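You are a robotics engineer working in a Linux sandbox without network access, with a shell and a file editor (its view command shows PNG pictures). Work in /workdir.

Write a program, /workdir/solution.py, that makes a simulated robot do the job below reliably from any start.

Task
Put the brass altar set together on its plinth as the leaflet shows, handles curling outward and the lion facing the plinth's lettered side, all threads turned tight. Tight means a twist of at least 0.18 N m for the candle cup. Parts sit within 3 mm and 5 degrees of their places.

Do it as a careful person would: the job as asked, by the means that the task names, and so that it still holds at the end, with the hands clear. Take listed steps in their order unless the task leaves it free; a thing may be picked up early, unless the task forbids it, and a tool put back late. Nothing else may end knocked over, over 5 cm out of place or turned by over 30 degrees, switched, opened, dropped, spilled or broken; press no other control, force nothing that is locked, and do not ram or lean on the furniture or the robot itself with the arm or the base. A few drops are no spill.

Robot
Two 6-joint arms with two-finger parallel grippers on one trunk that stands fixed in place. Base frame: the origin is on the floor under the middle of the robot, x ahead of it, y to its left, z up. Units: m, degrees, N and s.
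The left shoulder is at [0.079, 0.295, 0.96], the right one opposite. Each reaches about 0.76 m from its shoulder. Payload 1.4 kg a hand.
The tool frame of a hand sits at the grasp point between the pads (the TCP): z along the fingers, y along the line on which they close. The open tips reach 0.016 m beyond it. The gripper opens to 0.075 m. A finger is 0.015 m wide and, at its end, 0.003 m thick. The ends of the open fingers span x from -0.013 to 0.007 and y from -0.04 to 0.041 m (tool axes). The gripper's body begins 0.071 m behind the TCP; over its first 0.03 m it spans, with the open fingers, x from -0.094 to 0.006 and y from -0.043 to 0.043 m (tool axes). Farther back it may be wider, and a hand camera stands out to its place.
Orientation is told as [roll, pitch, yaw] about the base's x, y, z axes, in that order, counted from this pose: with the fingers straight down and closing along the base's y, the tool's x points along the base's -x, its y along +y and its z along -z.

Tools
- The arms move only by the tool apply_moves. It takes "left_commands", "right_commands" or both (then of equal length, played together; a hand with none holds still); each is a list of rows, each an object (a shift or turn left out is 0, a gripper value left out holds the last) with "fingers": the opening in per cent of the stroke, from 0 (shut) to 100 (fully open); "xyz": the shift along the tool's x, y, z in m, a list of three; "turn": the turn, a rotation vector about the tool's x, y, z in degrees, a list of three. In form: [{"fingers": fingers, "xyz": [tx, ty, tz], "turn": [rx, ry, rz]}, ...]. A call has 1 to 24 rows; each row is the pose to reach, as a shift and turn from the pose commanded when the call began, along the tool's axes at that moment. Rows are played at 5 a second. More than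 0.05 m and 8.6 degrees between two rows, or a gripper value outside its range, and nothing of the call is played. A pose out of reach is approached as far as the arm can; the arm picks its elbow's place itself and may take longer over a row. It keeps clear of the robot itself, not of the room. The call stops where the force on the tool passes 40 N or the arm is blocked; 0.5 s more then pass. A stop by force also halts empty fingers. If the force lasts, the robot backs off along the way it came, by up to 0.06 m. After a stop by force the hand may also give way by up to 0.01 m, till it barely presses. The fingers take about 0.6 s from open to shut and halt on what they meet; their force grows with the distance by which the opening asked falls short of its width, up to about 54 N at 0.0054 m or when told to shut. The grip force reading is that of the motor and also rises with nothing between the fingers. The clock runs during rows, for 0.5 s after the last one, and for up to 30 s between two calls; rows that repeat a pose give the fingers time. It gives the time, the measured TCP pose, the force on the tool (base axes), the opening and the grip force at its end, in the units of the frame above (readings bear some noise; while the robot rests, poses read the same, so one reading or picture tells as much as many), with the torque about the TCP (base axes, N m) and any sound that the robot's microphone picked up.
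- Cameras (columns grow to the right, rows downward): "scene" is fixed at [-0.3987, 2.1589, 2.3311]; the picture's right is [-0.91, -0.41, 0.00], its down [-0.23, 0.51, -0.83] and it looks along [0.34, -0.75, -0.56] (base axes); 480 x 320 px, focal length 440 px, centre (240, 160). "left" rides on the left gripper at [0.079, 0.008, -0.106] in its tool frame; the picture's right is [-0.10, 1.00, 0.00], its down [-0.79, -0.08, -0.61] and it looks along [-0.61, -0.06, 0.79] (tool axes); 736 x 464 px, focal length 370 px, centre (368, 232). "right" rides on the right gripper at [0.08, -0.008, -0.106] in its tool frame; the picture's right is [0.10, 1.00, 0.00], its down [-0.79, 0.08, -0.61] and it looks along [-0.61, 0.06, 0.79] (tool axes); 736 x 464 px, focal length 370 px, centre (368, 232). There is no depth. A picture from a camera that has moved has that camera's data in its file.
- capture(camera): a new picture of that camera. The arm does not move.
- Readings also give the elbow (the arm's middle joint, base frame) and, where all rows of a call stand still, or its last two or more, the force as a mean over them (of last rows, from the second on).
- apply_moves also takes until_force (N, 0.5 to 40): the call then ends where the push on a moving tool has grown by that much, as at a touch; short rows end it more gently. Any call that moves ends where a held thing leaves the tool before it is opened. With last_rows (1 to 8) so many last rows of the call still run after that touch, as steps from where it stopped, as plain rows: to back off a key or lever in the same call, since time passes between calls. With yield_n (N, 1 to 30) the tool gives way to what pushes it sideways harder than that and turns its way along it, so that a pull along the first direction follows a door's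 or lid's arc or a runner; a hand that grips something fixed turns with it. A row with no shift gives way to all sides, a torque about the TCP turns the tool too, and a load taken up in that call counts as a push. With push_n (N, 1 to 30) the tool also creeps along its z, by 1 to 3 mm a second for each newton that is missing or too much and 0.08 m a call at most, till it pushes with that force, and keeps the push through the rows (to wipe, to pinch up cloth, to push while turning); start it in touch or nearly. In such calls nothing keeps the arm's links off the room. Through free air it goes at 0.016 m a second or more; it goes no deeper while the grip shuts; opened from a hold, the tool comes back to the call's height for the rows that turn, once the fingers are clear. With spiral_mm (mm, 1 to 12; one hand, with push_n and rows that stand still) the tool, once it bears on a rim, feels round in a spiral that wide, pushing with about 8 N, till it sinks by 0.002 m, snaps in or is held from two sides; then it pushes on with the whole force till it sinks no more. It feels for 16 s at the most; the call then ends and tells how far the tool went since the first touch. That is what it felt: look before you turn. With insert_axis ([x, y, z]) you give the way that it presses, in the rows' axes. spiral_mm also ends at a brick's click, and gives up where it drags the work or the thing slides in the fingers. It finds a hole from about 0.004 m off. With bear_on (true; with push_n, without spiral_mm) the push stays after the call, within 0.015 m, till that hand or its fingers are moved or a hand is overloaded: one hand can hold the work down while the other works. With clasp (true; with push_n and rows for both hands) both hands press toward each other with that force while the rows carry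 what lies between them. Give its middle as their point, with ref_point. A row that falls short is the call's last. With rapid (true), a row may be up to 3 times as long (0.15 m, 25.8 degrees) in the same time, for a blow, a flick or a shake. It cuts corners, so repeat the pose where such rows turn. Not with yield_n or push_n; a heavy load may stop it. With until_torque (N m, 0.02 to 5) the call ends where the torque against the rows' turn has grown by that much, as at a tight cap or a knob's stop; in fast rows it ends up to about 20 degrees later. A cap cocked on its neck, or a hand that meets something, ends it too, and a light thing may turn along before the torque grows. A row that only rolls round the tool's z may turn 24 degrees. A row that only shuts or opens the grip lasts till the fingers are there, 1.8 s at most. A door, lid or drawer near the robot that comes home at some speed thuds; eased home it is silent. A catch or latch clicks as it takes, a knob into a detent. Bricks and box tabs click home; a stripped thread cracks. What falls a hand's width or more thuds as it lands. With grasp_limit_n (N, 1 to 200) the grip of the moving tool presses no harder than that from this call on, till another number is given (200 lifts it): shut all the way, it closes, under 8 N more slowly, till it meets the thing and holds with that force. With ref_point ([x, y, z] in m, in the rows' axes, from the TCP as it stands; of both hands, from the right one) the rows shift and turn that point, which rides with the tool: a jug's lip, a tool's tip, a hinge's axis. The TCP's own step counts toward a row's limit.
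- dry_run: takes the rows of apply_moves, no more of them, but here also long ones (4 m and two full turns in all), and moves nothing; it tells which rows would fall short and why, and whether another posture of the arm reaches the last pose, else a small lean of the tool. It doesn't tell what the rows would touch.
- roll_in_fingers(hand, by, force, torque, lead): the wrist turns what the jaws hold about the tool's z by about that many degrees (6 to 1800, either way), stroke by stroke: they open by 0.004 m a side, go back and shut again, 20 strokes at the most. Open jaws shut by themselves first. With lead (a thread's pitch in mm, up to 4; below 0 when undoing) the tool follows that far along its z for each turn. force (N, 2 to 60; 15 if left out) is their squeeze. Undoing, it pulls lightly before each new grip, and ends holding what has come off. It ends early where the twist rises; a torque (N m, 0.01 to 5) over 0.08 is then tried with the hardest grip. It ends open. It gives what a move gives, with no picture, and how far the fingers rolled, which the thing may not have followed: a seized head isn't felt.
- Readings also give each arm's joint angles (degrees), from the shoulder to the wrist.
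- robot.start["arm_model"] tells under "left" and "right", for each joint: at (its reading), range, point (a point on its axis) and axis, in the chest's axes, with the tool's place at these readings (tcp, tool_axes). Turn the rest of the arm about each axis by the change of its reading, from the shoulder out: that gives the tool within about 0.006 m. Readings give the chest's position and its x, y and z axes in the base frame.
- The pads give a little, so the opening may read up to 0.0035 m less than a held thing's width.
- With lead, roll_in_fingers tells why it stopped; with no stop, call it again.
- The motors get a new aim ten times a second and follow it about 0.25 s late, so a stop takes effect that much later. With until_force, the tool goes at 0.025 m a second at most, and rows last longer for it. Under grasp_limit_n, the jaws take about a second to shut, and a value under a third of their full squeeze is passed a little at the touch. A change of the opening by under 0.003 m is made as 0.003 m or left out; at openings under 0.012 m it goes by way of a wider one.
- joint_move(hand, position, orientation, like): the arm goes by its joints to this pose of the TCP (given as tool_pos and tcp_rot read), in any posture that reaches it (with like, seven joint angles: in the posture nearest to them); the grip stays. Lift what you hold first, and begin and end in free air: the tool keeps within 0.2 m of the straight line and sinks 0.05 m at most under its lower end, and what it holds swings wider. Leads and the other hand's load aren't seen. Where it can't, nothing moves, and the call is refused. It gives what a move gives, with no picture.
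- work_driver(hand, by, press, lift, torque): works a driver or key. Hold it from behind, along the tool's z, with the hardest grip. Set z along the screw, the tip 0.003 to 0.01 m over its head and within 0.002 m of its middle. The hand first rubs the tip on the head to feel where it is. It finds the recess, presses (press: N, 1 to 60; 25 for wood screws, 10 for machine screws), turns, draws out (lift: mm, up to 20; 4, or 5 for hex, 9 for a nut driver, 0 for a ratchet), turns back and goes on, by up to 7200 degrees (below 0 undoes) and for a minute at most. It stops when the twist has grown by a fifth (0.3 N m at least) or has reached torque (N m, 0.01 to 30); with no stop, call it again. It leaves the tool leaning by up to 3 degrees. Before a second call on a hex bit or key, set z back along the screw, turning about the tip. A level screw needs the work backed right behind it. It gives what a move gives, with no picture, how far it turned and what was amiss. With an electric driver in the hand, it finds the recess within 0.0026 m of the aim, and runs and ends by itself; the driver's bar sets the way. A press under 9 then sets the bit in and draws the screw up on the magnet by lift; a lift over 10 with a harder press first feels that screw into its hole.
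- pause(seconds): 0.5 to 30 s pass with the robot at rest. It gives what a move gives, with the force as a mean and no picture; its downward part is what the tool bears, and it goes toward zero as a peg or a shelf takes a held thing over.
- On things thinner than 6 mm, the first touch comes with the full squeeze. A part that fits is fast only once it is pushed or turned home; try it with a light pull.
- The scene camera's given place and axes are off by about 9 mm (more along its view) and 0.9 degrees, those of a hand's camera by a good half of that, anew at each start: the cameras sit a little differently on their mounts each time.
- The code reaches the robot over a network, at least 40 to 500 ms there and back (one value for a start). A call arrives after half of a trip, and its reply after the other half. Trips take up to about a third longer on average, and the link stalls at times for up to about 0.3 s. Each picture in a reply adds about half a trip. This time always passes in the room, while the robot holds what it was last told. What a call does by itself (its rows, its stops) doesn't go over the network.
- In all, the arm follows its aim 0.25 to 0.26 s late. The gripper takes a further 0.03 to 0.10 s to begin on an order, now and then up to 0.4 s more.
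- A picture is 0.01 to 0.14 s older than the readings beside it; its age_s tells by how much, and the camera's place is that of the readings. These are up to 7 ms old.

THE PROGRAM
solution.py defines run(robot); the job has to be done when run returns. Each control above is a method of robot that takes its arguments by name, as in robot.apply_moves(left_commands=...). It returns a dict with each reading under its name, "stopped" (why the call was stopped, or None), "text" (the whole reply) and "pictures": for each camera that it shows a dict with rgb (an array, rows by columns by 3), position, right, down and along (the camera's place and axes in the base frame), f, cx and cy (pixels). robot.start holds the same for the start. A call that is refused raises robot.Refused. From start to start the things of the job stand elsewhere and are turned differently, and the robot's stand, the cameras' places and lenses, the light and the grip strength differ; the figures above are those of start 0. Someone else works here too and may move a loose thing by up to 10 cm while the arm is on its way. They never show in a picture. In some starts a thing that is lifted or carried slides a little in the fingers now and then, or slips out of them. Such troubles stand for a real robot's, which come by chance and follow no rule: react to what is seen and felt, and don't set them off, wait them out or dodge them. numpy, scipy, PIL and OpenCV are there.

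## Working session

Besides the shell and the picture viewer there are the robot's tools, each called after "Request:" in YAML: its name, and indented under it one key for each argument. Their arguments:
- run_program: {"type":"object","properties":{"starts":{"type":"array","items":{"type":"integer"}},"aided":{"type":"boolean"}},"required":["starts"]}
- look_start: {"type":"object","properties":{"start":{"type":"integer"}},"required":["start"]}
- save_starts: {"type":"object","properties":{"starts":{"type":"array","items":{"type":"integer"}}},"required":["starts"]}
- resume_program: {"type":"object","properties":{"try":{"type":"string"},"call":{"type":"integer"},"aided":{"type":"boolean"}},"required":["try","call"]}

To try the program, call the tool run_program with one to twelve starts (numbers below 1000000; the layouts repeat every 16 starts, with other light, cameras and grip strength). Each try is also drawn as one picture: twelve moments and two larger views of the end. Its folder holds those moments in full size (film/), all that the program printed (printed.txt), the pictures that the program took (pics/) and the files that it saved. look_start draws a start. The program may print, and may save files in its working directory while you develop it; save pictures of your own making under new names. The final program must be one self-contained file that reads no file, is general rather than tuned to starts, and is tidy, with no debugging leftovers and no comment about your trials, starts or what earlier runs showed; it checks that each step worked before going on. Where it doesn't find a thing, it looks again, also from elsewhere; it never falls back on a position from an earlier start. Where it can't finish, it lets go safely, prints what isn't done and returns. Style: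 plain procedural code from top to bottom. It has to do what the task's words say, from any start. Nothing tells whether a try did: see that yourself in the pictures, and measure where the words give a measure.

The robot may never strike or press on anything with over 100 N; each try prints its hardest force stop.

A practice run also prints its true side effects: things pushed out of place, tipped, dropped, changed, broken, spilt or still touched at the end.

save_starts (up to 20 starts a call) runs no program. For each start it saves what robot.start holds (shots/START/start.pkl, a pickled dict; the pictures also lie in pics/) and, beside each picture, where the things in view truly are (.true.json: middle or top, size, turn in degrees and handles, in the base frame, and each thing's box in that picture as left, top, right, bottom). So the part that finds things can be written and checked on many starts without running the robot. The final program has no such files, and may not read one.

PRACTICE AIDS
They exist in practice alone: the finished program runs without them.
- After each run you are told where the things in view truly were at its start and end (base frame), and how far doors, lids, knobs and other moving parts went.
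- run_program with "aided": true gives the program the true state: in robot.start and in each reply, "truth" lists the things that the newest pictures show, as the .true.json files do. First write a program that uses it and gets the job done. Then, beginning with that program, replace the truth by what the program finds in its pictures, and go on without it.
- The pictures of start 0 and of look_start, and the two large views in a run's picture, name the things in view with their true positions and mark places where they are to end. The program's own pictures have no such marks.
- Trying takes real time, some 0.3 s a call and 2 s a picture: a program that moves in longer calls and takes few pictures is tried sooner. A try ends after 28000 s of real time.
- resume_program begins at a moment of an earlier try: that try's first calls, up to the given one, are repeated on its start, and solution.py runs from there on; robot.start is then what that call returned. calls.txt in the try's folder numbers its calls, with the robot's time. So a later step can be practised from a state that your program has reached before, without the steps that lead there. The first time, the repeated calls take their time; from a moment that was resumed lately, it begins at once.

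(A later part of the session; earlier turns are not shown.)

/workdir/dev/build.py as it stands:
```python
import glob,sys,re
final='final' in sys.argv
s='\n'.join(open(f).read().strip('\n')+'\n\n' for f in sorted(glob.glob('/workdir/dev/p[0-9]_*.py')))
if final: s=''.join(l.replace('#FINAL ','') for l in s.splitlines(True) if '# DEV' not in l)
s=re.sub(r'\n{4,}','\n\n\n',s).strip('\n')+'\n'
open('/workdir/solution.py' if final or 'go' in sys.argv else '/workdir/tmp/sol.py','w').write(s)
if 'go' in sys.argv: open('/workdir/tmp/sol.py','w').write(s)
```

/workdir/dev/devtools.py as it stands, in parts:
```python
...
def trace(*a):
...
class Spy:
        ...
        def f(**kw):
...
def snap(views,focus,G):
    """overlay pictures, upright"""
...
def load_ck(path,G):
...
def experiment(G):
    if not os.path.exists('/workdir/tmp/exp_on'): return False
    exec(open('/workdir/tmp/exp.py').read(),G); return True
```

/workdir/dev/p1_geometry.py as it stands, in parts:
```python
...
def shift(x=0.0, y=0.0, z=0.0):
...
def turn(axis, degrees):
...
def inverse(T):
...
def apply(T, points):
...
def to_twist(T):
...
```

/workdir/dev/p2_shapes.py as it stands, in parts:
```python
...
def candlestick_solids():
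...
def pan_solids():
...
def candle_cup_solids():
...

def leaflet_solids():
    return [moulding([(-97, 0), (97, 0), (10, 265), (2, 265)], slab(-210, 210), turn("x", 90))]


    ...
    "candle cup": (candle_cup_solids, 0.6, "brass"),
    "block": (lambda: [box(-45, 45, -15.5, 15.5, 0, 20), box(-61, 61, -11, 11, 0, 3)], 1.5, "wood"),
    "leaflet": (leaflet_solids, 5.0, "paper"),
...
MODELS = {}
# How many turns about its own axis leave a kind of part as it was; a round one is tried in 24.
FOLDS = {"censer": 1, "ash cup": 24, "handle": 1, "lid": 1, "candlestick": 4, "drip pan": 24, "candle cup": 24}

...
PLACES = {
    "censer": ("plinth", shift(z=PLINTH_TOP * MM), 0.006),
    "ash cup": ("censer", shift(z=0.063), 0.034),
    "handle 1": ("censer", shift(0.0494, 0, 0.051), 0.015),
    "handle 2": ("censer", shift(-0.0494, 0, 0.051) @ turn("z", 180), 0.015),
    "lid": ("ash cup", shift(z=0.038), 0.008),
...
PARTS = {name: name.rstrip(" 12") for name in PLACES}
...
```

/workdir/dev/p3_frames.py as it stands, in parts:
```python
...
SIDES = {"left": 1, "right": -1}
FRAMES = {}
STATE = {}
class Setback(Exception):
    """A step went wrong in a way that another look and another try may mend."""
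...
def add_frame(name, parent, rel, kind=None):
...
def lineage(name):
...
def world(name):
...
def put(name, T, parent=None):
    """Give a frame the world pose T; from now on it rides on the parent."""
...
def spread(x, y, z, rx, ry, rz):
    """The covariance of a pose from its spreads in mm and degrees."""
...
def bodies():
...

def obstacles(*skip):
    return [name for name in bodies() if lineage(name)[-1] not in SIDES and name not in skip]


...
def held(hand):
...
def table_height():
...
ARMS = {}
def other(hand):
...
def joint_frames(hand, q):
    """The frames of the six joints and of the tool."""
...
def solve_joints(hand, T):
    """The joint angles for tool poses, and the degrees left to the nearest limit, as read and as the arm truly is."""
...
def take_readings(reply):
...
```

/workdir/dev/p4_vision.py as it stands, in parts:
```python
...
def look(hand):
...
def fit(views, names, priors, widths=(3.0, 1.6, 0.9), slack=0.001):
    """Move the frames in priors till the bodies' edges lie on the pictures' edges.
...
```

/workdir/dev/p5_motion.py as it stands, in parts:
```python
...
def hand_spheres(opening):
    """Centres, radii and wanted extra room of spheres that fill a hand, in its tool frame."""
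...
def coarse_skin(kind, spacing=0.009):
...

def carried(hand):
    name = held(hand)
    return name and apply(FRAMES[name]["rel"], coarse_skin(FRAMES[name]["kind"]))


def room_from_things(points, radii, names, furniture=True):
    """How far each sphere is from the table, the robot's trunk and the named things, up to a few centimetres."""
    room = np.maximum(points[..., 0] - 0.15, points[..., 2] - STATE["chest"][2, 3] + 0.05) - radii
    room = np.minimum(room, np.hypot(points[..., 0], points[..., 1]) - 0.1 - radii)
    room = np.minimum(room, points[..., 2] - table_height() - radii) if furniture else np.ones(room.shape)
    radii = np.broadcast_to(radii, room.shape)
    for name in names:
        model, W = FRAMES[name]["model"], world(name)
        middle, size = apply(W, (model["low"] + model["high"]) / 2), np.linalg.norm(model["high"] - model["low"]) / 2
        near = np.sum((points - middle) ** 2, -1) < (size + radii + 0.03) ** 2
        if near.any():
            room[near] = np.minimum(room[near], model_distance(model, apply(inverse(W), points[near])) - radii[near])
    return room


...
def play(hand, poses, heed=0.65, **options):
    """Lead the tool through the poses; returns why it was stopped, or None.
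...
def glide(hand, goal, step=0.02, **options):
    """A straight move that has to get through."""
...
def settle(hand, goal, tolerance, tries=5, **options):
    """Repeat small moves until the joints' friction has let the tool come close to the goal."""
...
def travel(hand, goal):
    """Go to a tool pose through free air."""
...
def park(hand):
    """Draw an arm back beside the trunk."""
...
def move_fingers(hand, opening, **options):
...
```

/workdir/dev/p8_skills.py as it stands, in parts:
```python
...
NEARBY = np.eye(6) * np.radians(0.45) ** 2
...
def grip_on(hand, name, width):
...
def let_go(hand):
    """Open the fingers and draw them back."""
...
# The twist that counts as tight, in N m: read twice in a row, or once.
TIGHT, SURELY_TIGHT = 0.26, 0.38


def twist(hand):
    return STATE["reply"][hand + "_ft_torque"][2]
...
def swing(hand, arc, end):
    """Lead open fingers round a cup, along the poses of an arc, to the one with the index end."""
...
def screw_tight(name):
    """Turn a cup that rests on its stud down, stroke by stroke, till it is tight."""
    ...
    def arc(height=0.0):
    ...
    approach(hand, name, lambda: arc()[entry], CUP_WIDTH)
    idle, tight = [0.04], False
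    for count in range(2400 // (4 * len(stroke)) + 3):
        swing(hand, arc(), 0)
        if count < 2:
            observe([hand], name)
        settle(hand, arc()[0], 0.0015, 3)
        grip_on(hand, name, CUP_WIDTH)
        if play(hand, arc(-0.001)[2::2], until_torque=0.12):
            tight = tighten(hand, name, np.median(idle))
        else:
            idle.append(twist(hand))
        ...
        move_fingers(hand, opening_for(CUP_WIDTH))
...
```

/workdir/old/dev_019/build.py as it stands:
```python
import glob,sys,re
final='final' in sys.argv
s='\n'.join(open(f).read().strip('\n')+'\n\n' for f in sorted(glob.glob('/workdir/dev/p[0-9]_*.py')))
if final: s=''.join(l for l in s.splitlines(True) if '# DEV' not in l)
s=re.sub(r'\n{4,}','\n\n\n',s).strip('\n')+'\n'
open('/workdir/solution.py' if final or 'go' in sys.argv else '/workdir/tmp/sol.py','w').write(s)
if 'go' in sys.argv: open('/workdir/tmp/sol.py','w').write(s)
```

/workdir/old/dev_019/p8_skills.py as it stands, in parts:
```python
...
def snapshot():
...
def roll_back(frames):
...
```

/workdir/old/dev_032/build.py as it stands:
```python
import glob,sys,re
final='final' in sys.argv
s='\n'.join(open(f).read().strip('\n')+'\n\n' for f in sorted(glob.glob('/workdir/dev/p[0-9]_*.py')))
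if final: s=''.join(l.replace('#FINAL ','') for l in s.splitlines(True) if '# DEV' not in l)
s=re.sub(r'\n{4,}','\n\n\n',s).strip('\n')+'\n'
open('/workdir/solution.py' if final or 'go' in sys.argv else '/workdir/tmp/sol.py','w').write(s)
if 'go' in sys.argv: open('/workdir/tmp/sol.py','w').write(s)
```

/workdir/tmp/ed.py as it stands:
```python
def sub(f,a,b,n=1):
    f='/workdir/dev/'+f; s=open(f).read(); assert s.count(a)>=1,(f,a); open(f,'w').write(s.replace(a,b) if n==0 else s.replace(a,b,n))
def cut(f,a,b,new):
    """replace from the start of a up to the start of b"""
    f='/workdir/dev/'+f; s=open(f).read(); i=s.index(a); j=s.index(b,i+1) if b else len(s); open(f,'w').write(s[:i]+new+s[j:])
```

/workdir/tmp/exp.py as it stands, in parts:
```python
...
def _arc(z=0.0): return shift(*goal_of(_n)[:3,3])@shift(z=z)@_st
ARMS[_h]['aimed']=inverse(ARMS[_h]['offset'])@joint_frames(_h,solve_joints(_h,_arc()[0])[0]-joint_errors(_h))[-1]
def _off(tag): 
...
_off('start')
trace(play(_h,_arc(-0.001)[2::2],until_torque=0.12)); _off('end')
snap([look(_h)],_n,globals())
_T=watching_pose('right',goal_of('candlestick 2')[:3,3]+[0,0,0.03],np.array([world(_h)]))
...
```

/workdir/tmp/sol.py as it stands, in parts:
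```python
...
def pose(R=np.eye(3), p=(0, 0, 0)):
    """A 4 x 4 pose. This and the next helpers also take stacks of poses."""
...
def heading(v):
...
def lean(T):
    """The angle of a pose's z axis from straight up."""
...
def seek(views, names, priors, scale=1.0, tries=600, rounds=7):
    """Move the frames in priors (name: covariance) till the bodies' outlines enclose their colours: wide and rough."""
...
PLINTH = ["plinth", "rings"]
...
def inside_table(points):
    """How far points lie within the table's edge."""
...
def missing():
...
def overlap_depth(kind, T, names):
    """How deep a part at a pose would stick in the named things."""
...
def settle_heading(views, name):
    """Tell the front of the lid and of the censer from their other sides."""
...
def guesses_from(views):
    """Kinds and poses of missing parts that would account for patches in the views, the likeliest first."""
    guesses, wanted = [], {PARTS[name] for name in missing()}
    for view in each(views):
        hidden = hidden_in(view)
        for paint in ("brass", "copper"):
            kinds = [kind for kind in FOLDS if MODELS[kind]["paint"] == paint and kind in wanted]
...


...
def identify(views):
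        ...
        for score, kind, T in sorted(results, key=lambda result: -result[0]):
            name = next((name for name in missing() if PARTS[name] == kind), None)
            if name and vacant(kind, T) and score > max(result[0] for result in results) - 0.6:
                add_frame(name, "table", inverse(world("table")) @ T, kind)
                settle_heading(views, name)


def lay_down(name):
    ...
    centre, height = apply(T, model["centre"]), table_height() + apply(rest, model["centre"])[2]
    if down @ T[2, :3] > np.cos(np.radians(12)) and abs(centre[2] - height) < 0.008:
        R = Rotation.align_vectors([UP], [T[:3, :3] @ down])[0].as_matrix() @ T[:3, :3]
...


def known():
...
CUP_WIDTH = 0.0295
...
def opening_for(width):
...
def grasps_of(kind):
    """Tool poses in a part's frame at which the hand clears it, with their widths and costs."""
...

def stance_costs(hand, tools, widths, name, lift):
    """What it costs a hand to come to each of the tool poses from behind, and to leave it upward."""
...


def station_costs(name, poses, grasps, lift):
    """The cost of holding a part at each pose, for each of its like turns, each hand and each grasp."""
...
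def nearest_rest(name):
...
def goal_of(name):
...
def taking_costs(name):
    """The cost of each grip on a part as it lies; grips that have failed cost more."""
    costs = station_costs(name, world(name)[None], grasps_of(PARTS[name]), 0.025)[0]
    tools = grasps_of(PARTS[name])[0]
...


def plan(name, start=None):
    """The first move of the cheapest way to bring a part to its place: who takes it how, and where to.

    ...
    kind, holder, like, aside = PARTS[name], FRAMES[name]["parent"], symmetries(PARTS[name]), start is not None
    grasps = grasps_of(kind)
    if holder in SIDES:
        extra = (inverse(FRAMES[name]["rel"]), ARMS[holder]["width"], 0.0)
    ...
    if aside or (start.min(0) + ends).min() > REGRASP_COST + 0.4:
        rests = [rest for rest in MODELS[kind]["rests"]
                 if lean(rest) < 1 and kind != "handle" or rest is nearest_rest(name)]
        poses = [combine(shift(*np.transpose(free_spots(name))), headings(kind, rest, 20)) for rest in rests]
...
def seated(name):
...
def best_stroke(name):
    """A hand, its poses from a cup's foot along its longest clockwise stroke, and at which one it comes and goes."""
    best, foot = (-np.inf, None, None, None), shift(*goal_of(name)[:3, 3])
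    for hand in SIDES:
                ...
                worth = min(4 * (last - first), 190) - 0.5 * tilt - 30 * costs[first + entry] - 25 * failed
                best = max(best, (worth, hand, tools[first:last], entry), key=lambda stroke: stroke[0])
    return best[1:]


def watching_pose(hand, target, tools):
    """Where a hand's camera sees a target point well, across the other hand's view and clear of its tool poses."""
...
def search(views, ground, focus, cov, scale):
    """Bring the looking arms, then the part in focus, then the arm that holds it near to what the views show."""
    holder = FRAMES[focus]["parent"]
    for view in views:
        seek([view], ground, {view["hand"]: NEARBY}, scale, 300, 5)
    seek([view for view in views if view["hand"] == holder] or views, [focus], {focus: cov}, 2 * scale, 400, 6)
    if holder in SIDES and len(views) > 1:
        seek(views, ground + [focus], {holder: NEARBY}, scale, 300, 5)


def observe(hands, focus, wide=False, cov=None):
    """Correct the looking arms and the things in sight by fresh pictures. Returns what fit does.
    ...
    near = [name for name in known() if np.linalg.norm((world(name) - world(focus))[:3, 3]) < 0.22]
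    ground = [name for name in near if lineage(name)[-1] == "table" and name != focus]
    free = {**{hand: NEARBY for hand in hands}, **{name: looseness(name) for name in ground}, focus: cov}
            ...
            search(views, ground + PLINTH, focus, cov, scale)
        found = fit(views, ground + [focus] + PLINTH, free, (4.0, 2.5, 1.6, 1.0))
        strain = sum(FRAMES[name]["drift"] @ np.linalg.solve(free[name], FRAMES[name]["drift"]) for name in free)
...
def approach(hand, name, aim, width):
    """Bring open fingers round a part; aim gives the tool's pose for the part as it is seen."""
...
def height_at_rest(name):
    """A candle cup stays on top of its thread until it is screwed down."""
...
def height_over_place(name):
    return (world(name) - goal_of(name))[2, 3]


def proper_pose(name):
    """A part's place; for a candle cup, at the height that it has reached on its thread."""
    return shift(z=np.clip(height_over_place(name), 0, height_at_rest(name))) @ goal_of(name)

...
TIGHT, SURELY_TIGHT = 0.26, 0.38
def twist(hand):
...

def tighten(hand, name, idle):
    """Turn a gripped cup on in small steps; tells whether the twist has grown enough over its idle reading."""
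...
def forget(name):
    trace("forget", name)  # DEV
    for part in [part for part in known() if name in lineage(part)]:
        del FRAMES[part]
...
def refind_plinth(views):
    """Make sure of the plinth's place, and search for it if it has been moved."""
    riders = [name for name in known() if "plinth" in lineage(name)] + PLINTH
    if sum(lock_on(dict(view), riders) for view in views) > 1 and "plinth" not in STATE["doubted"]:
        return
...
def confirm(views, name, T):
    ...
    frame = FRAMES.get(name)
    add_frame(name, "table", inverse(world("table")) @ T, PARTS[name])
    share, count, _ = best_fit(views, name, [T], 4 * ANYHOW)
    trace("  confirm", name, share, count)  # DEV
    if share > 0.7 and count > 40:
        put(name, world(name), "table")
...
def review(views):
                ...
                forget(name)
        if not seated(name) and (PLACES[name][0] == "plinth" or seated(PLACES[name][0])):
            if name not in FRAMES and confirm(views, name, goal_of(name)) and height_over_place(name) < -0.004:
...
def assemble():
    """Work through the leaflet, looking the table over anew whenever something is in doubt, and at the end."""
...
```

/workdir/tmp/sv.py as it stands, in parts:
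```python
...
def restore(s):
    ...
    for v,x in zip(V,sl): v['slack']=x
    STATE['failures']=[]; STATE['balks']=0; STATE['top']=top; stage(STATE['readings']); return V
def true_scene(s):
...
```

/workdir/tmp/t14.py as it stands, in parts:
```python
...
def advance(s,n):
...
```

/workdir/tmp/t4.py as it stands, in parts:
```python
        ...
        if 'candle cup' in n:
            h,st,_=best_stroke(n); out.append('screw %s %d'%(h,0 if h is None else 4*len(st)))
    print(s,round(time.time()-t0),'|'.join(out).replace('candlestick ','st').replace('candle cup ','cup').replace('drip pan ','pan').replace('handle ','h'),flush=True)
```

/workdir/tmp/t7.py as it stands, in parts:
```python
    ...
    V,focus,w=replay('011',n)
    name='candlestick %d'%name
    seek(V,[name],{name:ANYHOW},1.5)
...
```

View /workdir/tmp/m.png

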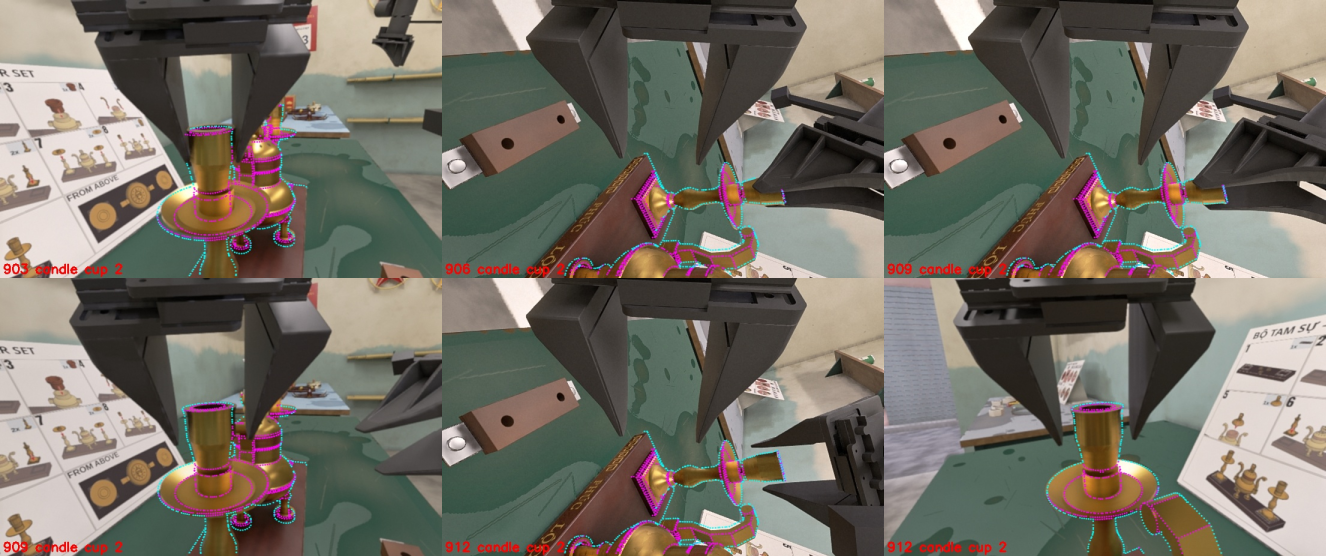

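```bash
cd /workdir; python3 - <<'EOF'
s=open('tmp/exp.py').read()
s=s.replace("trace(play(_h,_arc(-0.001)[2::2],until_torque=0.12)); _off('end')\n","")
s=s.replace("ARMS[_h]['aimed']=inverse(ARMS[_h]['offset'])@joint_frames(_h,solve_joints(_h,_arc()[0])","ARMS[_h]['aimed']=inverse(ARMS[_h]['offset'])@joint_frames(_h,solve_joints(_h,_arc(-0.001)[2::2][-1])")
open('tmp/exp.py','w').write(s); print(s)
EOF
ls tmp/exp_on; cat tmp/resume.txt; python3 dev/build.py go
```

```text
import devtools
_rd=STATE['readings']; _rp=STATE['reply']; _rb=STATE['robot']
devtools.load_ck('/workdir/runs/033_start33/ck/0870.pkl',globals()); stage(STATE['readings'])
_n='candle cup 2'; _h,_st,_e=best_stroke(_n)
devtools.load_ck('/workdir/runs/033_start33/ck/0901.pkl',globals()); STATE['robot']=_rb; take_readings(_rp)
def _arc(z=0.0): return shift(*goal_of(_n)[:3,3])@shift(z=z)@_st
ARMS[_h]['aimed']=inverse(ARMS[_h]['offset'])@joint_frames(_h,solve_joints(_h,_arc(-0.001)[2::2][-1])[0]-joint_errors(_h))[-1]
def _off(tag): 
    c=apply(world(_h),[0,0,0.007]); trace(tag,1e3*(c-goal_of(_n)[:3,3]-[0,0,0.0275]),STATE['reply'][_h+'_ft_force'],STATE['reply'][_h+'_ft_torque'],STATE['reply'][_h+'_opening'])
_off('start')
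snap([look(_h)],_n,globals())
_T=watching_pose('right',goal_of('candlestick 2')[:3,3]+[0,0,0.03],np.array([world(_h)]))
travel('right',_T); snap([look('right')],_n,globals())
move_fingers(_h,opening_for(CUP_WIDTH)); _off('open'); snap([look('right'),look(_h)],_n,globals())
swing(_h,_arc(),0); _off('back'); snap([look('right'),look(_h)],_n,globals())

tmp/exp_on
/workdir/runs/033_start33/ck/0901.pkl
```

Request:
resume_program:
  try: "033_start33"
  call: 895

```text
start 33: the program ran to its end; ended at 1743 s after 13 calls; force stops 0; side effects: none; picture: runs/035_start33/film.png
truly, at the start (base frame, m): wooden plinth middle [0.555, 0.2, 0.757], turned -90.0 degrees; brass censer middle [0.632, 0.504, 0.788], turned 140.0 degrees; copper ash cup middle [0.362, 0.433, 0.763], turned 94.0 degrees; lion lid middle [0.454, 0.47, 0.771], turned 132.0 degrees; curled handle middle [0.46, 0.215, 0.747], turned 50.0 degrees; brass candlestick middle [0.702, -0.014, 0.806], turned -130.0 degrees; drip pan middle [0.447, -0.091, 0.748], turned -89.0 degrees; curled handle middle [0.352, 0.346, 0.747], turned -129.0 degrees; brass candlestick middle [0.703, -0.19, 0.806], turned 5.0 degrees; drip pan middle [0.423, 0.013, 0.748], turned 24.0 degrees; candle cup middle [0.459, 0.12, 0.755], turned 176.0 degrees; candle cup middle [0.447, 0.351, 0.755], turned 156.0 degrees
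truly, at the end (base frame, m): wooden plinth middle [0.555, 0.2, 0.757], turned -90.0 degrees; brass censer middle [0.556, 0.201, 0.815], turned -90.0 degrees; lion lid middle [0.557, 0.201, 0.899], turned -90.0 degrees; curled handle middle [0.556, 0.146, 0.86], turned -90.0 degrees; brass candlestick middle [0.555, 0.308, 0.837], turned 178.0 degrees; drip pan middle [0.555, 0.069, 0.879], turned -100.0 degrees; curled handle middle [0.556, 0.253, 0.861], turned 90.0 degrees; brass candlestick middle [0.555, 0.07, 0.832], turned -2.0 degrees; drip pan middle [0.554, 0.289, 0.879], turned 33.0 degrees; candle cup middle [0.555, 0.07, 0.905], turned -142.0 degrees; candle cup middle [0.554, 0.278, 0.907], turned -171.0 degrees
Not done: candle cup 2
```

```bash
cd /workdir; cat runs/035_start33/trace.txt | cut -c1-250; python3 tmp/sh.py 035_start33 0-2000 2 0.95
```

```text
[901 0 2751] start [-3.39  0.53 -1.45] [-2.1, -1.1, 0.8] [-0.04, 0.13, 0.04] 0.03
[902 0 2773]   watch 1.20 0.30 [-0.52 -0.72  0.47] 0.02
[906 1723 2845] open [ 0.17 -0.25  1.16] [0.3, 0.0, 0.4] [-0.08, 0.05, -0.02] 0.05
[909 1729 2854] back [-0.53  0.82  0.33] [-0.9, 0.5, 0.1] [0.0, -0.02, 0.0] 0.05
6
```

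View /workdir/tmp/m.png

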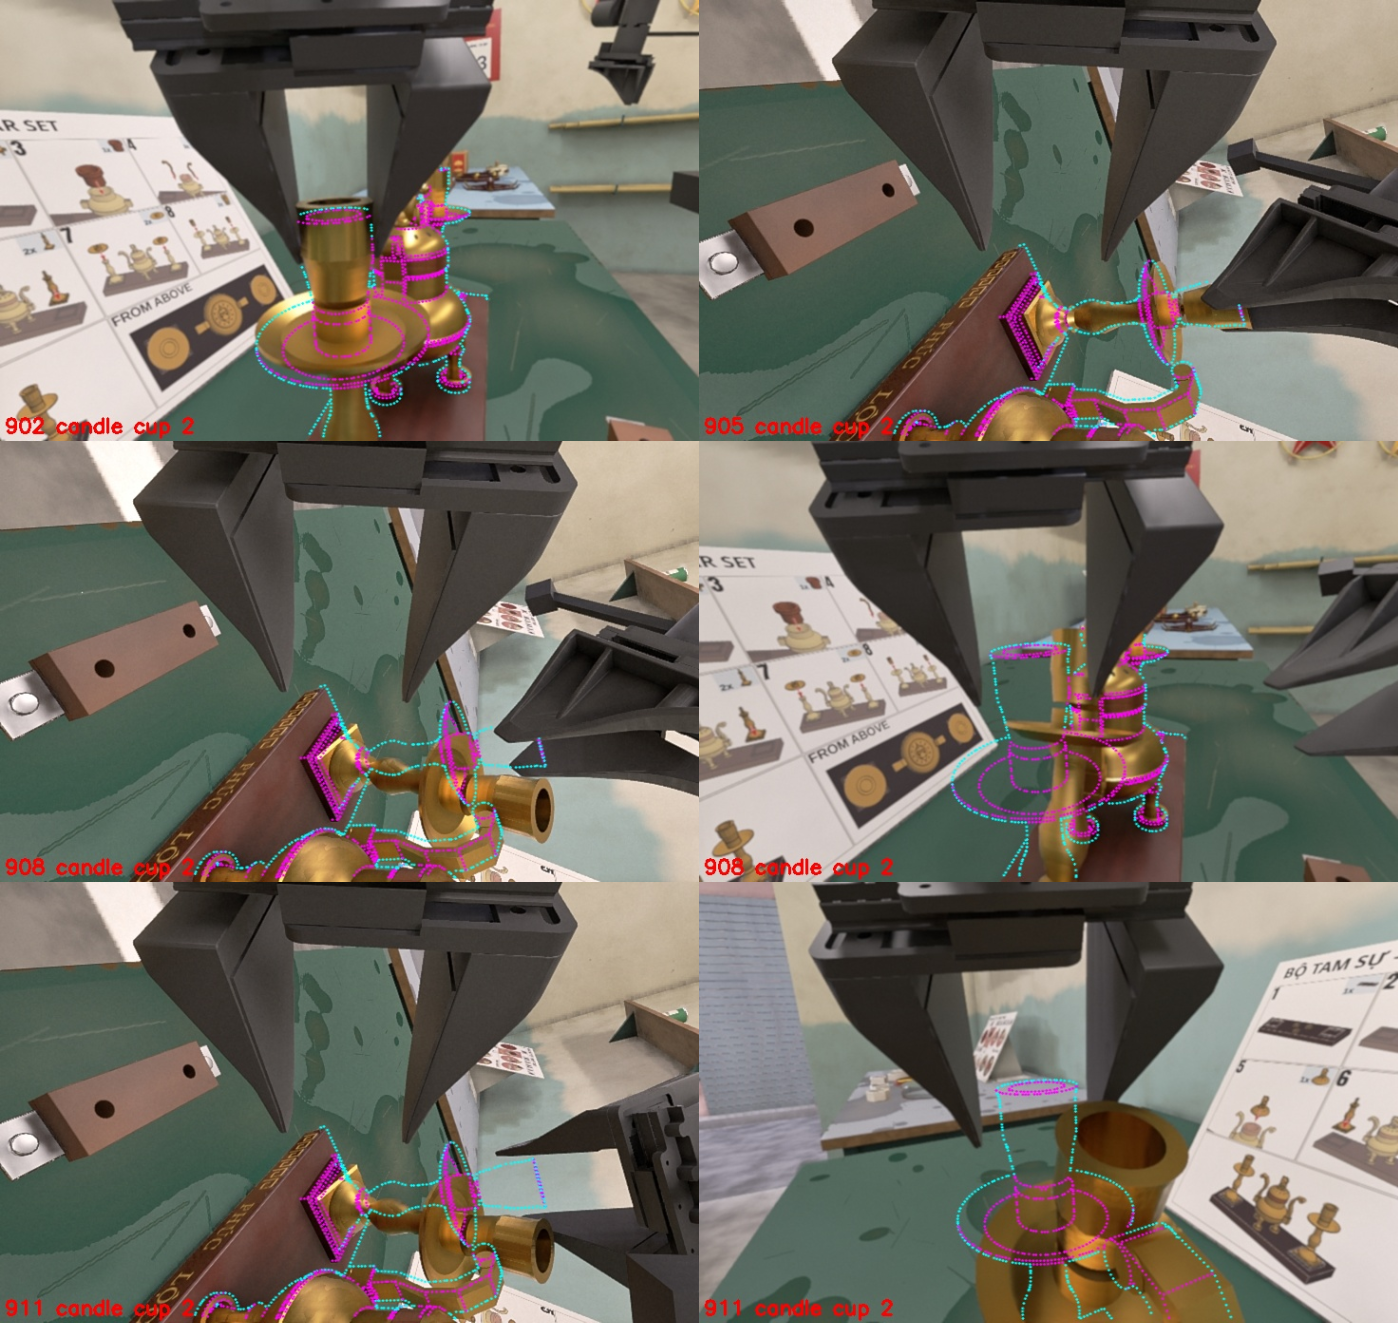

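```bash
cd /workdir; cp -r dev old/dev_033
cat > /tmp/e.py <<'EOF'
import sys; sys.path.insert(0,'tmp')
from ed import *
sub('p8_skills.py','''        if play(hand, arc(-0.001)[2::2], until_torque=0.12):''','''        if play(hand, np.concatenate([arc(-PRESS), arc()[-1:]]), heed=0, until_torque=0.12):''')
sub('p8_skills.py','''TIGHT, SURELY_TIGHT = 0.26, 0.38
''','''TIGHT, SURELY_TIGHT = 0.26, 0.38
# A stroke is aimed this much too low, so that the candlestick's foot stays down in its frame.
PRESS = 0.004
''')
EOF
python3 /tmp/e.py; python3 - <<'EOF'
s=open('/workdir/tmp/exp.py').read()
s=s[:s.index("snap([look(_h)]")]+'''
_T=watching_pose('right',goal_of('candlestick 2')[:3,3]+[0,0,0.03],np.array(_arc()[::4]))
travel('right',_T)
def _see(tag):
    v=look('right'); F=snapshot(); _s='candlestick 2'
    fr=fit([v],[_s,'drip pan 2','censer','handle 2']+PLINTH,{_s:spread(4,4,4,3,3,3),'right':NEARBY},(4.0,2.5,1.6,1.0))
    trace('   foot',tag,to_twist(inverse(goal_of(_s))@world(_s))*[1e3,1e3,1e3,57,57,57] if 0 else ((world(_s)-goal_of(_s))[:3,3]*1e3, world(_s)[:2,2]*57),fr[_s][0]); snap([v],_n,globals()); F['right']=FRAMES['right']; roll_back(F); _off(tag)
_see('rim')
_E=_arc()[-1]
play(_h,[shift(z=0.003)@_E]+[shift(*apply(turn('z',a),[0.003,0,0.001-a*1e-5]))@_E for a in range(0,721,30)]+[shift(z=-0.005)@_E],heed=0); _see('wiggled')
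play(_h,[shift(z=-0.002)@_E],heed=0)
move_fingers(_h,opening_for(CUP_WIDTH)); _see('open')
for _p,_k in ((0.001,2),(0.004,1)):
    swing(_h,_arc(),0); settle(_h,_arc()[0],0.0015,3); grip_on(_h,_n,CUP_WIDTH); _see('gripped %g'%_p)
    for _c in np.array_split(_arc(-_p),4):
        trace(play(_h,_c[::-1][::_k][::-1],heed=0,until_torque=0.12)); _see('part')
    play(_h,_arc()[-1:],heed=0); _see('relieved')
    move_fingers(_h,opening_for(CUP_WIDTH)); _see('open')
swing(_h,_arc(),_e); let_go(_h)
screw_tight(_n)
'''
open('/workdir/tmp/exp.py','w').write(s)
EOF
python3 dev/build.py go
```

```text
(no output)
```

Request:
resume_program:
  try: "033_start33"
  call: 895

```text
start 33: the program ran to its end; ended at 1965 s after 111 calls; force stops 0; side effects: none; picture: runs/036_start33/film.png
truly, at the start (base frame, m): wooden plinth middle [0.555, 0.2, 0.757], turned -90.0 degrees; brass censer middle [0.632, 0.504, 0.788], turned 140.0 degrees; copper ash cup middle [0.362, 0.433, 0.763], turned 94.0 degrees; lion lid middle [0.454, 0.47, 0.771], turned 132.0 degrees; curled handle middle [0.46, 0.215, 0.747], turned 50.0 degrees; brass candlestick middle [0.702, -0.014, 0.806], turned -130.0 degrees; drip pan middle [0.447, -0.091, 0.748], turned -89.0 degrees; curled handle middle [0.352, 0.346, 0.747], turned -129.0 degrees; brass candlestick middle [0.703, -0.19, 0.806], turned 5.0 degrees; drip pan middle [0.423, 0.013, 0.748], turned 24.0 degrees; candle cup middle [0.459, 0.12, 0.755], turned 176.0 degrees; candle cup middle [0.447, 0.351, 0.755], turned 156.0 degrees
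truly, at the end (base frame, m): wooden plinth middle [0.555, 0.2, 0.757], turned -90.0 degrees; brass censer middle [0.556, 0.201, 0.815], turned -90.0 degrees; lion lid middle [0.557, 0.201, 0.899], turned -90.0 degrees; curled handle middle [0.556, 0.146, 0.86], turned -90.0 degrees; brass candlestick middle [0.556, 0.33, 0.832], turned 178.0 degrees; drip pan middle [0.555, 0.069, 0.879], turned -100.0 degrees; curled handle middle [0.556, 0.255, 0.86], turned 92.0 degrees; brass candlestick middle [0.555, 0.07, 0.832], turned -2.0 degrees; drip pan middle [0.555, 0.329, 0.879], turned 34.0 degrees; candle cup middle [0.555, 0.07, 0.905], turned -141.0 degrees; candle cup middle [0.556, 0.33, 0.905], turned -137.0 degrees
The altar set is put together.
```

```bash
cd /workdir; cat runs/036_start33/trace.txt | sed 's/array//g' | cut -c1-170 | grep -v "  see"
```

```text
[901 0 28] start [-3.39  0.53 -1.45] [-2.1, -1.1, 0.8] [-0.04, 0.13, 0.04] 0.03
[901 0 28]   watch 1.43 0.25 [-0.96  0.12  0.24] 0.02
[904 1725 143]    foot rim (([-1.59,  5.67,  6.59]), ([-2.34, -1.49])) 0.85
[904 1725 143] rim [ 1.27 -0.58  3.39] [-0.4, 0.3, 3.6] [0.2, 0.05, 0.01] 0.03
[907 1734 190]    foot wiggled (([-1.91,  5.51,  6.3 ]), ([-2.64, -2.3 ])) 0.85
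[907 1734 190] wiggled [ 2.87 -3.23  2.27] [0.1, 0.4, 7.9] [0.33, -0.1, 0.04] 0.03
[910 1738 209]    foot open (([ 2.41, -0.62,  0.39]), ([-0.92,  0.37])) 0.82
[910 1738 209] open [ 1.46 -0.79  0.53] [-0.7, 0.0, 0.4] [-0.04, -0.01, 0.02] 0.05
[913 1746 222] closed 29.10 29.50 57.60
[914 1746 225]    foot gripped 0.001 (([ 2.58, -0.59,  0.5 ]), ([-1.18,  0.34])) 0.81
[914 1746 225] gripped 0.001 [0.97 0.52 0.01] [1.0, 0.0, 2.3] [-0.03, 0.03, 0.03] 0.03
[915 1749 237] None
[916 1749 241]    foot part (([ 1.85, -1.06,  1.11]), ([-0.38,  0.77])) 0.83
[916 1749 241] part [8.49 2.25 7.56] [-2.8, -1.2, 3.7] [0.13, -0.1, 0.06] 0.03
[917 1752 255] None
[918 1752 258]    foot part (([ 2.19, -0.85,  1.16]), ([-0.39,  0.3 ])) 0.80
[918 1752 258] part [ 1.69  0.17 -1.18] [2.2, 0.3, 1.0] [0.04, -0.1, 0.06] 0.03
[919 1755 270] None
[920 1755 273]    foot part (([ 2.57, -0.59,  0.98]), ([-0.85,  0.27])) 0.83
[920 1755 273] part [ 0.75 -0.85 -1.35] [-3.0, -0.6, 0.8] [-0.1, -0.08, 0.03] 0.03
[921 1758 285] None
[922 1758 288]    foot part (([ 2.23, -0.38,  0.49]), ([-1.02,  0.47])) 0.85
[922 1758 288] part [-3.76 -1.01 -4.62] [3.0, 0.7, -2.2] [-0.12, -0.03, 0.07] 0.03
[924 1760 300]    foot relieved (([ 2.19, -0.35,  0.54]), ([-1.07,  0.49])) 0.83
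[924 1760 300] relieved [ 0.53 -0.03 -0.07] [-0.1, -0.7, 1.6] [0.09, 0.0, -0.01] 0.03
[926 1763 309]    foot open (([ 2.26, -0.41,  0.49]), ([-1.  ,  0.51])) 0.82
[926 1763 309] open [ 0.21  0.18 -0.78] [1.6, -0.1, 0.4] [0.03, 0.01, 0.0] 0.05
[928 1770 320] closed 28.70 29.50 57.60
[929 1770 324]    foot gripped 0.004 (([ 2.42, -0.26,  0.56]), ([-1.25,  0.39])) 0.82
[929 1770 324] gripped 0.004 [-0.13  1.45  0.59] [2.2, -1.1, 3.9] [-0.07, 0.17, 0.03] 0.03
[930 1774 347] None
[931 1774 350]    foot part (([ 2.75, -0.11,  0.86]), ([-0.78,  0.33])) 0.82
[931 1774 350] part [ 0.65  2.41 -1.  ] [1.9, -1.5, 4.1] [0.0, 0.05, 0.05] 0.03
[932 1778 369] None
[933 1778 373]    foot part (([ 2.74, -0.33,  1.17]), ([-0.8,  0.5])) 0.80
[933 1778 373] part [ 1.69  0.58 -1.32] [0.0, -0.7, 4.4] [-0.06, 0.06, 0.08] 0.03
[934 1782 393] None
[935 1782 396]    foot part (([ 2.56, -0.22,  1.1 ]), ([-0.82, -0.01])) 0.81
[935 1782 396] part [ 1.13 -1.38 -1.01] [-4.6, -1.3, -0.1] [-0.07, -0.04, 0.06] 0.03
[936 1787 416] None
[937 1787 420]    foot part (([ 2.69, -0.28,  0.78]), ([-1.2 , -0.26])) 0.81
[937 1787 420] part [ 0.83 -2.45  0.32] [-2.2, -0.5, 1.5] [-0.11, 0.01, 0.09] 0.03
[939 1789 435]    foot relieved (([ 2.72, -0.24,  0.81]), ([-1.25, -0.24])) 0.83
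[939 1789 435] relieved [ 1.22 -2.36  1.  ] [-3.2, -1.3, -2.4] [-0.16, -0.06, 0.04] 0.03
[941 1792 447]    foot open (([ 2.77, -0.27,  0.37]), ([-0.94,  0.39])) 0.81
[941 1792 447] open [ 2.32 -1.65  1.61] [-2.6, -1.9, -0.2] [-0.09, 0.02, 0.0] 0.05
[945 1801 462] SCREW left 148 50.00 6
[956 1832 520] grasp error [0.31 0.04 0.98 0.15 0.1  0.  ]
[962 1840 536] closed 28.90 29.50 58.10
[964 1850 592]   stroke 0 0.01 [4.3, 1.7, 1.3]
[970 1861 616] closed 29.10 29.50 57.60
[972 1871 678]   stroke 1 0.01 [4.9, 0.8, 1.9]
[978 1882 698] closed 29.30 29.50 57.90
[980 1892 756]   stroke 2 0.03 [1.1, -0.5, -1.8]
[985 1902 778] closed 29.10 29.50 58.10
[987 1912 834]   stroke 3 0.03 [4.8, 0.6, 3.1]
[992 1922 858] closed 28.70 29.50 58.10
[994 1933 928]   stroke 4 0.01 [4.9, 1.7, -0.2]
[998 1941 945] closed 28.70 29.50 57.80
[999 1946 971] stopped stopped in row 12 (left hand): the torque grew by the amount asked; th
[1000 1947 977]   twist 2 0.13 0.02
[1001 1948 983]   twist 4 0.26 0.02
[1002 1949 989]   twist 6 0.18 0.02
[1003 1950 995]   twist 8 0.28 0.02
[1004 1952 1001]   twist 10 0.35 0.02
[1005 1953 1007]   twist 12 0.41 0.02
[1005 1953 1007]   stroke 5 0.01 [3.0, -1.0, 0.9]
[1011 1960 1022] SCREWED candle cup 2 True 0.04
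```

```bash
cd /workdir
cat > /tmp/e.py <<'EOF'
import sys; sys.path.insert(0,'tmp')
from ed import *
cut('p8_skills.py','def tighten(',None,'''def eased(start, end, count):
    """Steps that begin and end gently, so that the soft arm does not sway."""
    return start + (end - start) * np.sin(np.linspace(0, np.pi / 2, count + 1)[1:]) ** 2


def round_cup(name, tool, degrees, height=0.0):
    """A tool pose, given from a cup's foot, turned clockwise about the cup and raised."""
    return shift(*goal_of(name)[:3, 3]) @ shift(z=height) @ turn("z", -degrees) @ tool


def swing(hand, name, tool, end):
    """Lead open fingers round a cup, to an angle from that tool pose."""
    now = (heading(tool[:, 1]) - heading(world(hand)[:, 1]) + 50) % 360 - 50
    if play(hand, round_cup(name, tool, eased(now, end, int(abs(end - now) / 6) + 1))):
        raise Setback("the %s hand was stopped on its way round the %s" % (hand, name))


def tighten(hand, name, idle):
    """Turn a gripped cup on in small steps; tells whether the twist has grown enough over its idle reading."""
    tool, twists = shift(*-goal_of(name)[:3, 3]) @ world(hand), [0.0]
    for T in round_cup(name, tool, np.arange(2, 21, 2)):
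        if solve_joints(hand, T)[1] < 1:
            break
        glide(hand, T)
        trace("  twist", twist(hand), idle)  # DEV
        twists.append(twist(hand) - idle)
        if twists[-1] > SURELY_TIGHT or min(twists[-2:]) > TIGHT:
            return True
    return False


def screw_tight(name):
    """Turn a cup that rests on its stud down, stroke by stroke, till it is tight."""
    hand, tool, span, entry = best_stroke(name)
    if hand is None:
        raise Setback("no hand can turn the %s" % name)
    trace("SCREW", hand, span, 180 - lean(tool), entry)  # DEV
    park(other(hand))
    STATE["failures"].append((name, hand, tool))
    approach(hand, name, lambda: round_cup(name, tool, entry), CUP_WIDTH)
    angles = np.r_[eased(0, span / 2, 24), eased(span / 2, span, 24)]
    heights = np.interp(np.arange(48), [-1, 2, 44, 47], [0, -PRESS, -PRESS, 0])
    idle, tight = [0.04], False
    for count in range(2400 // span + 3):
        swing(hand, name, tool, 0)
        if count < 2:
            observe([hand], name)
        settle(hand, round_cup(name, tool, 0), 0.0015, 3)
        grip_on(hand, name, CUP_WIDTH)
        if play(hand, round_cup(name, tool, angles, heights), heed=0, until_torque=0.12):
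            tight = tighten(hand, name, np.median(idle))
        else:
            idle.append(twist(hand))
        trace("  stroke", count, idle[-1], STATE["reply"][hand + "_ft_force"], 1e3 * (world(hand) - round_cup(name, tool, span))[:3, 3])  # DEV
        move_fingers(hand, opening_for(CUP_WIDTH))
        if tight:
            break
    swing(hand, name, tool, entry)
    let_go(hand)
    put(name, goal_of(name), PLACES[name][0])
    observe([hand], name, cov=spread(0.5, 0.5, 3, 0.5, 0.5, 1))
    trace("SCREWED", name, tight, height_over_place(name) * 1e3)  # DEV
    if not tight or height_over_place(name) > 0.0025:
        raise Setback("the %s is not yet down and tight" % name)
    STATE["failures"].pop()
    STATE["tight"].add(name)
''')
sub('p7_plan.py','''    """A hand, its poses from a cup's foot along its longest clockwise stroke, and at which one it comes and goes."""
    best, foot = (-np.inf, None, None, None), shift(*goal_of(name)[:3, 3])''','''    """The best clockwise stroke round a cup: the hand, its first pose from the cup's foot, the stroke's angle, and
    the angle at which the hand comes and goes."""
    best, foot = (-np.inf, None, None, None, None), shift(*goal_of(name)[:3, 3])''')
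sub('p7_plan.py','''                best = max(best, (worth, hand, tools[first:last], entry), key=lambda stroke: stroke[0])''',
'''                if last - first > 4:
                    best = max(best, (worth, hand, tools[first], 4 * (last - first - 1), 4 * entry), key=lambda s: s[0])''')
# riders
sub('p3_frames.py','''def obstacles(*skip):''','''def with_riders(name):
    """A body and all that sits on it."""
    return [part for part in bodies() if name in lineage(part)]


def obstacles(*skip):''')
cut('p5_motion.py','def carried(','def room_from_things','''def carried(hand):
    """Points on what a hand holds, in its tool frame; or None."""
    skins = [apply(inverse(world(hand)) @ world(part), coarse_skin(PARTS[part])) for part in with_riders(held(hand))]
    return np.vstack(skins) if skins else None


''')
sub('p7_plan.py','''def stance_costs(''','''def grasps_on(name):
    """The grasps of a part's kind, at an infinite cost where something that sits on it is in the way."""
    tools, widths, costs = grasps_of(PARTS[name])
    points, radii, extra = hand_spheres(opening_for(widths.max()))
    riders = set(with_riders(name)) - {name}
    room = room_from_things(apply(world(name) @ tools, points), radii + extra, riders, furniture=False)
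    return tools, widths, np.where(room.min(1) > 0, costs, np.inf)


def stance_costs(''')
sub('p7_plan.py','''    costs = station_costs(name, world(name)[None], grasps_of(PARTS[name]), 0.025)[0]''','''    costs = station_costs(name, world(name)[None], grasps_on(name), 0.025)[0]''')
sub('p7_plan.py','''    grasps = grasps_of(kind)
    if holder''','''    grasps = grasps_on(name)
    if holder''')
sub('p7_plan.py','''        rests = [rest for rest in MODELS[kind]["rests"]
                 if lean(rest) < 1 and kind != "handle" or rest is nearest_rest(name)]''','''        rests = [rest for rest in MODELS[kind]["rests"]
                 if lean(rest) < 1 and kind != "handle" or rest is nearest_rest(name) and with_riders(name) == [name]]''')
sub('p8_skills.py','''or views, [focus], {focus: cov}, 2 * scale, 400, 6)
    if holder in SIDES and len(views) > 1:
        seek(views, ground + [focus], {holder: NEARBY}, scale, 300, 5)''','''or views, group, {focus: cov}, 2 * scale, 400, 6)
    if holder in SIDES and len(views) > 1:
        seek(views, ground + group, {holder: NEARBY}, scale, 300, 5)''')
sub('p8_skills.py','''    holder = FRAMES[focus]["parent"]
''','''    holder, group = FRAMES[focus]["parent"], with_riders(focus)
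''')
sub('p8_skills.py','''if lineage(name)[-1] == "table" and name != focus]''','''if lineage(name)[-1] == "table" and focus not in lineage(name)]''')
sub('p8_skills.py','''fit(views, ground + [focus] + PLINTH, free''','''fit(views, ground + with_riders(focus) + PLINTH, free''')
sub('p8_skills.py','''    return (world(name) - goal_of(name))[2, 3]
''','''    return (inverse(goal_of(name)) @ world(name))[2, 3]
''')
sub('p8_skills.py','''    return shift(z=np.clip(height_over_place(name), 0, height_at_rest(name))) @ goal_of(name)''','''    return goal_of(name) @ shift(z=np.clip(height_over_place(name), 0, height_at_rest(name)))''')
sub('p9_run.py','''    for part in [part for part in known() if name in lineage(part)]:''','''    for part in with_riders(name):''')
sub('p9_run.py','''    riders = [name for name in known() if "plinth" in lineage(name)] + PLINTH
''','''    riders = with_riders("plinth")
''')
sub('p9_run.py','''        if not seated(name) and (PLACES[name][0] == "plinth" or seated(PLACES[name][0])):''','''        if not seated(name) and PLACES[name][0] in FRAMES:''')
sub('p6_scene.py','''    if down @ T[2, :3] > np.cos(np.radians(12)) and abs(centre[2] - height) < 0.008:''','''    if down @ T[2, :3] > np.cos(np.radians(12)) and abs(centre[2] - height) < 0.008 and with_riders(name) == [name]:''')
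sub('p6_scene.py','''    guesses, wanted = [], {PARTS[name] for name in missing()}
''','''    guesses, wanted = [], {PARTS[name] for name in missing()}
    if STATE["surveys"] and {"candlestick", "drip pan"} <= wanted:
        wanted.add("dressed candlestick")
''')
sub('p6_scene.py','''            name = next((name for name in missing() if PARTS[name] == kind), None)
''','''            name = next((name for name in missing() if PARTS[name] == kind.removeprefix("dressed ")), None)
''')
sub('p6_scene.py','''                add_frame(name, "table", inverse(world("table")) @ T, kind)
                settle_heading(views, name)''','''                add_frame(name, "table", inverse(world("table")) @ T, PARTS[name])
                for part in [part for part in missing() if PLACES[part][0] == name and kind != PARTS[name]]:
                    add_frame(part, *PLACES[part][:2], PARTS[part])
                settle_heading(views, name)''')
sub('p2_shapes.py','''def leaflet_solids''','''def dressed_candlestick_solids():
    """A candlestick with its drip pan and its candle cup on it."""
    return candlestick_solids() + [dict(pan_solids()[0], T=shift(z=104.2)), dict(candle_cup_solids()[0], T=shift(z=122))]


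def leaflet_solids''')
sub('p2_shapes.py','''    "block":''','''    "dressed candlestick": (dressed_candlestick_solids, 1.0, "brass"),
    "block":''')
sub('p2_shapes.py','''"candlestick": 4, "drip pan": 24, "candle cup": 24}''','''"candlestick": 4, "drip pan": 24, "candle cup": 24,
         "dressed candlestick": 4}''')
EOF
python3 /tmp/e.py; python3 dev/build.py; grep -n "surveys" tmp/sv.py dev/*.py | cut -c1-150; awk 'length>120 && !/# DEV/' tmp/sol.py
```

```text
dev/p6_scene.py:194:    if STATE["surveys"] and {"candlestick", "drip pan"} <= wanted:
dev/p9_run.py:88:    STATE["surveys"] += 1
dev/p9_run.py:94:    attempt = STATE["surveys"] - 1
dev/p9_run.py:212:    STATE.update(failures=[], tight=set(), doubted=set(), surveys=0, random=np.random.default_rng(0))
    return candlestick_solids() + [dict(pan_solids()[0], T=shift(z=104.2)), dict(candle_cup_solids()[0], T=shift(z=122))]
```

```bash
cd /workdir; cat > /tmp/e.py <<'EOF'
import sys; sys.path.insert(0,'tmp')
from ed import *
sub('p2_shapes.py','''    return candlestick_solids() + [dict(pan_solids()[0], T=shift(z=104.2)), dict(candle_cup_solids()[0], T=shift(z=122))]''',
'''    riders = zip(pan_solids() + candle_cup_solids(), (104.2, 122))
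    return candlestick_solids() + [dict(solid, T=shift(z=height)) for solid, height in riders]''')
EOF
python3 /tmp/e.py; sed -i "s/STATE\['failures'\]=\[\]; STATE\['balks'\]=0;/STATE['failures']=[]; STATE['balks']=0; STATE['surveys']=0;/" tmp/sv.py; sed -i "s/h,st,_=best_stroke(n); out.append('screw %s %d'%(h,0 if h is None else 4\*len(st)))/h,_,sp,_=best_stroke(n); out.append('screw %s %s'%(h,sp))/" tmp/t4.py
cat > tmp/t26.py <<'EOF'
from t14 import *
def desc(n,m):
    g=m['grip']; a=180-lean(world(n)@g['grasp']); b=180-lean(m['pose']@g['grasp'])
    return ' %s%.1f w%.0f %.0f>%s%.0f(lean %.0f)'%(g['hand'][0].upper(),m['cost'],g['width']*1e3,a,m['to'][0],b,lean(m['pose']))
rng=np.random.default_rng(int(sys.argv[1])); k='dressed candlestick'
advance(0,'x'); print([(round(lean(r)),round(1e3*apply(r,MODELS[k]['centre'])[2])) for r in MODELS[k]['rests']])
for rep in range(10):
    s=int(rng.integers(16)); advance(s,'x'); n='candlestick %d'%rng.integers(1,3); rest=[r for r in MODELS[k]['rests'] if 60<lean(r)<100][0]
    for _ in range(500):
        a=rng.uniform(0,360); T0=turn('z',a)@rest
        p=np.r_[world(n)[:2,3]+T0[:2,2]*rng.uniform(0.08,0.16),table_height()]
        T=shift(*p)@T0
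        if overlap_depth(k,T,obstacles(*with_riders(n)))<-0.004 and inside_table(apply(T,MODELS[k]['skin'])).min()>0.005: break
    put(n,T,'table'); o=''; t0=time.time()
    for it in range(6):
        m=plan(n)
        if not np.isfinite(m['cost']): o+=' FAIL'; break
        o+=desc(n,m)
        if m['to']=='place': break
        if m['to']=='table': put(n,m['pose'],'table')
        else:
            kk=m['taker']; put(n,world(kk['hand'])@inverse(kk['grasp']),kk['hand']); ARMS[kk['hand']].update({'width':kk['width']})
    print(n,'lay',s,p[:2].round(2),'dir',round(heading(T[:,2])),round(time.time()-t0),'s',o,flush=True)
EOF
cd tmp; timeout 500 python3 t26.py 0; timeout 200 python3 t4.py 1
```

```text
[(84, 31), (90, 36), (0, 60), (180, 99)]
candlestick 2 lay 13 [0.7  0.26] dir 6 3 s  FAIL
candlestick 2 lay 10 [0.39 0.38] dir 141 0 s  L0.7 w25 37>p50(lean 0)
candlestick 1 lay 4 [ 0.59 -0.14] dir -60 3 s  R2.2 w25 39>o89(lean 81) L0.3 w16 1>p60(lean 0)
candlestick 1 lay 5 [ 0.43 -0.14] dir -134 0 s  R1.0 w25 34>p50(lean 0)
candlestick 1 lay 6 [0.71 0.02] dir -2 3 s  FAIL
candlestick 1 lay 0 [ 0.59 -0.1 ] dir -87 3 s  R3.1 w16 30>o93(lean 98) L1.2 w25 3>p50(lean 0)
candlestick 2 lay 6 [0.7  0.25] dir -10 3 s  FAIL
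candlestick 2 lay 6 [0.54 0.4 ] dir 96 3 s  FAIL
candlestick 1 lay 10 [ 0.49 -0.11] dir -96 0 s  R0.8 w16 60>p70(lean 0)
candlestick 1 lay 8 [ 0.43 -0.04] dir -87 0 s  R0.7 w25 37>p50(lean 0)
1 149 censer: L1.3 w57 70>t70 L0.3 w57 70>p70|ash cup: L0.2 w58 35>p35|h1: L2.4 w8 30>o60 R0.5 w14 3>p80|h2: L2.7 w9 10>p80|lid: L1.1 w20 10>t10 L0.1 w20 30>p30|st1: R0.6 w25 50>p50|st2: L1.7 w24 71>p70|pan1: L0.3 w24 35>p35|pan2: L0.3 w24 35>p35|cup1: L1.3 w30 31>t31 R0.2 w30 29>p50|screw right 124|cup2: L1.4 w30 31>t31 L0.2 w30 34>p45|screw left 144
```

```bash
cd /workdir; cat > tmp/exp.py <<'EOF'
import devtools
_rp=STATE['reply']; _rb=STATE['robot']
devtools.load_ck('/workdir/runs/033_start33/ck/0901.pkl',globals()); STATE['robot']=_rb; take_readings(_rp); ARMS['left'].pop('aimed',None)
_h='left'
move_fingers(_h,opening_for(CUP_WIDTH)); let_go(_h)
assemble()
EOF
python3 dev/build.py go
```

```text
(no output)
```

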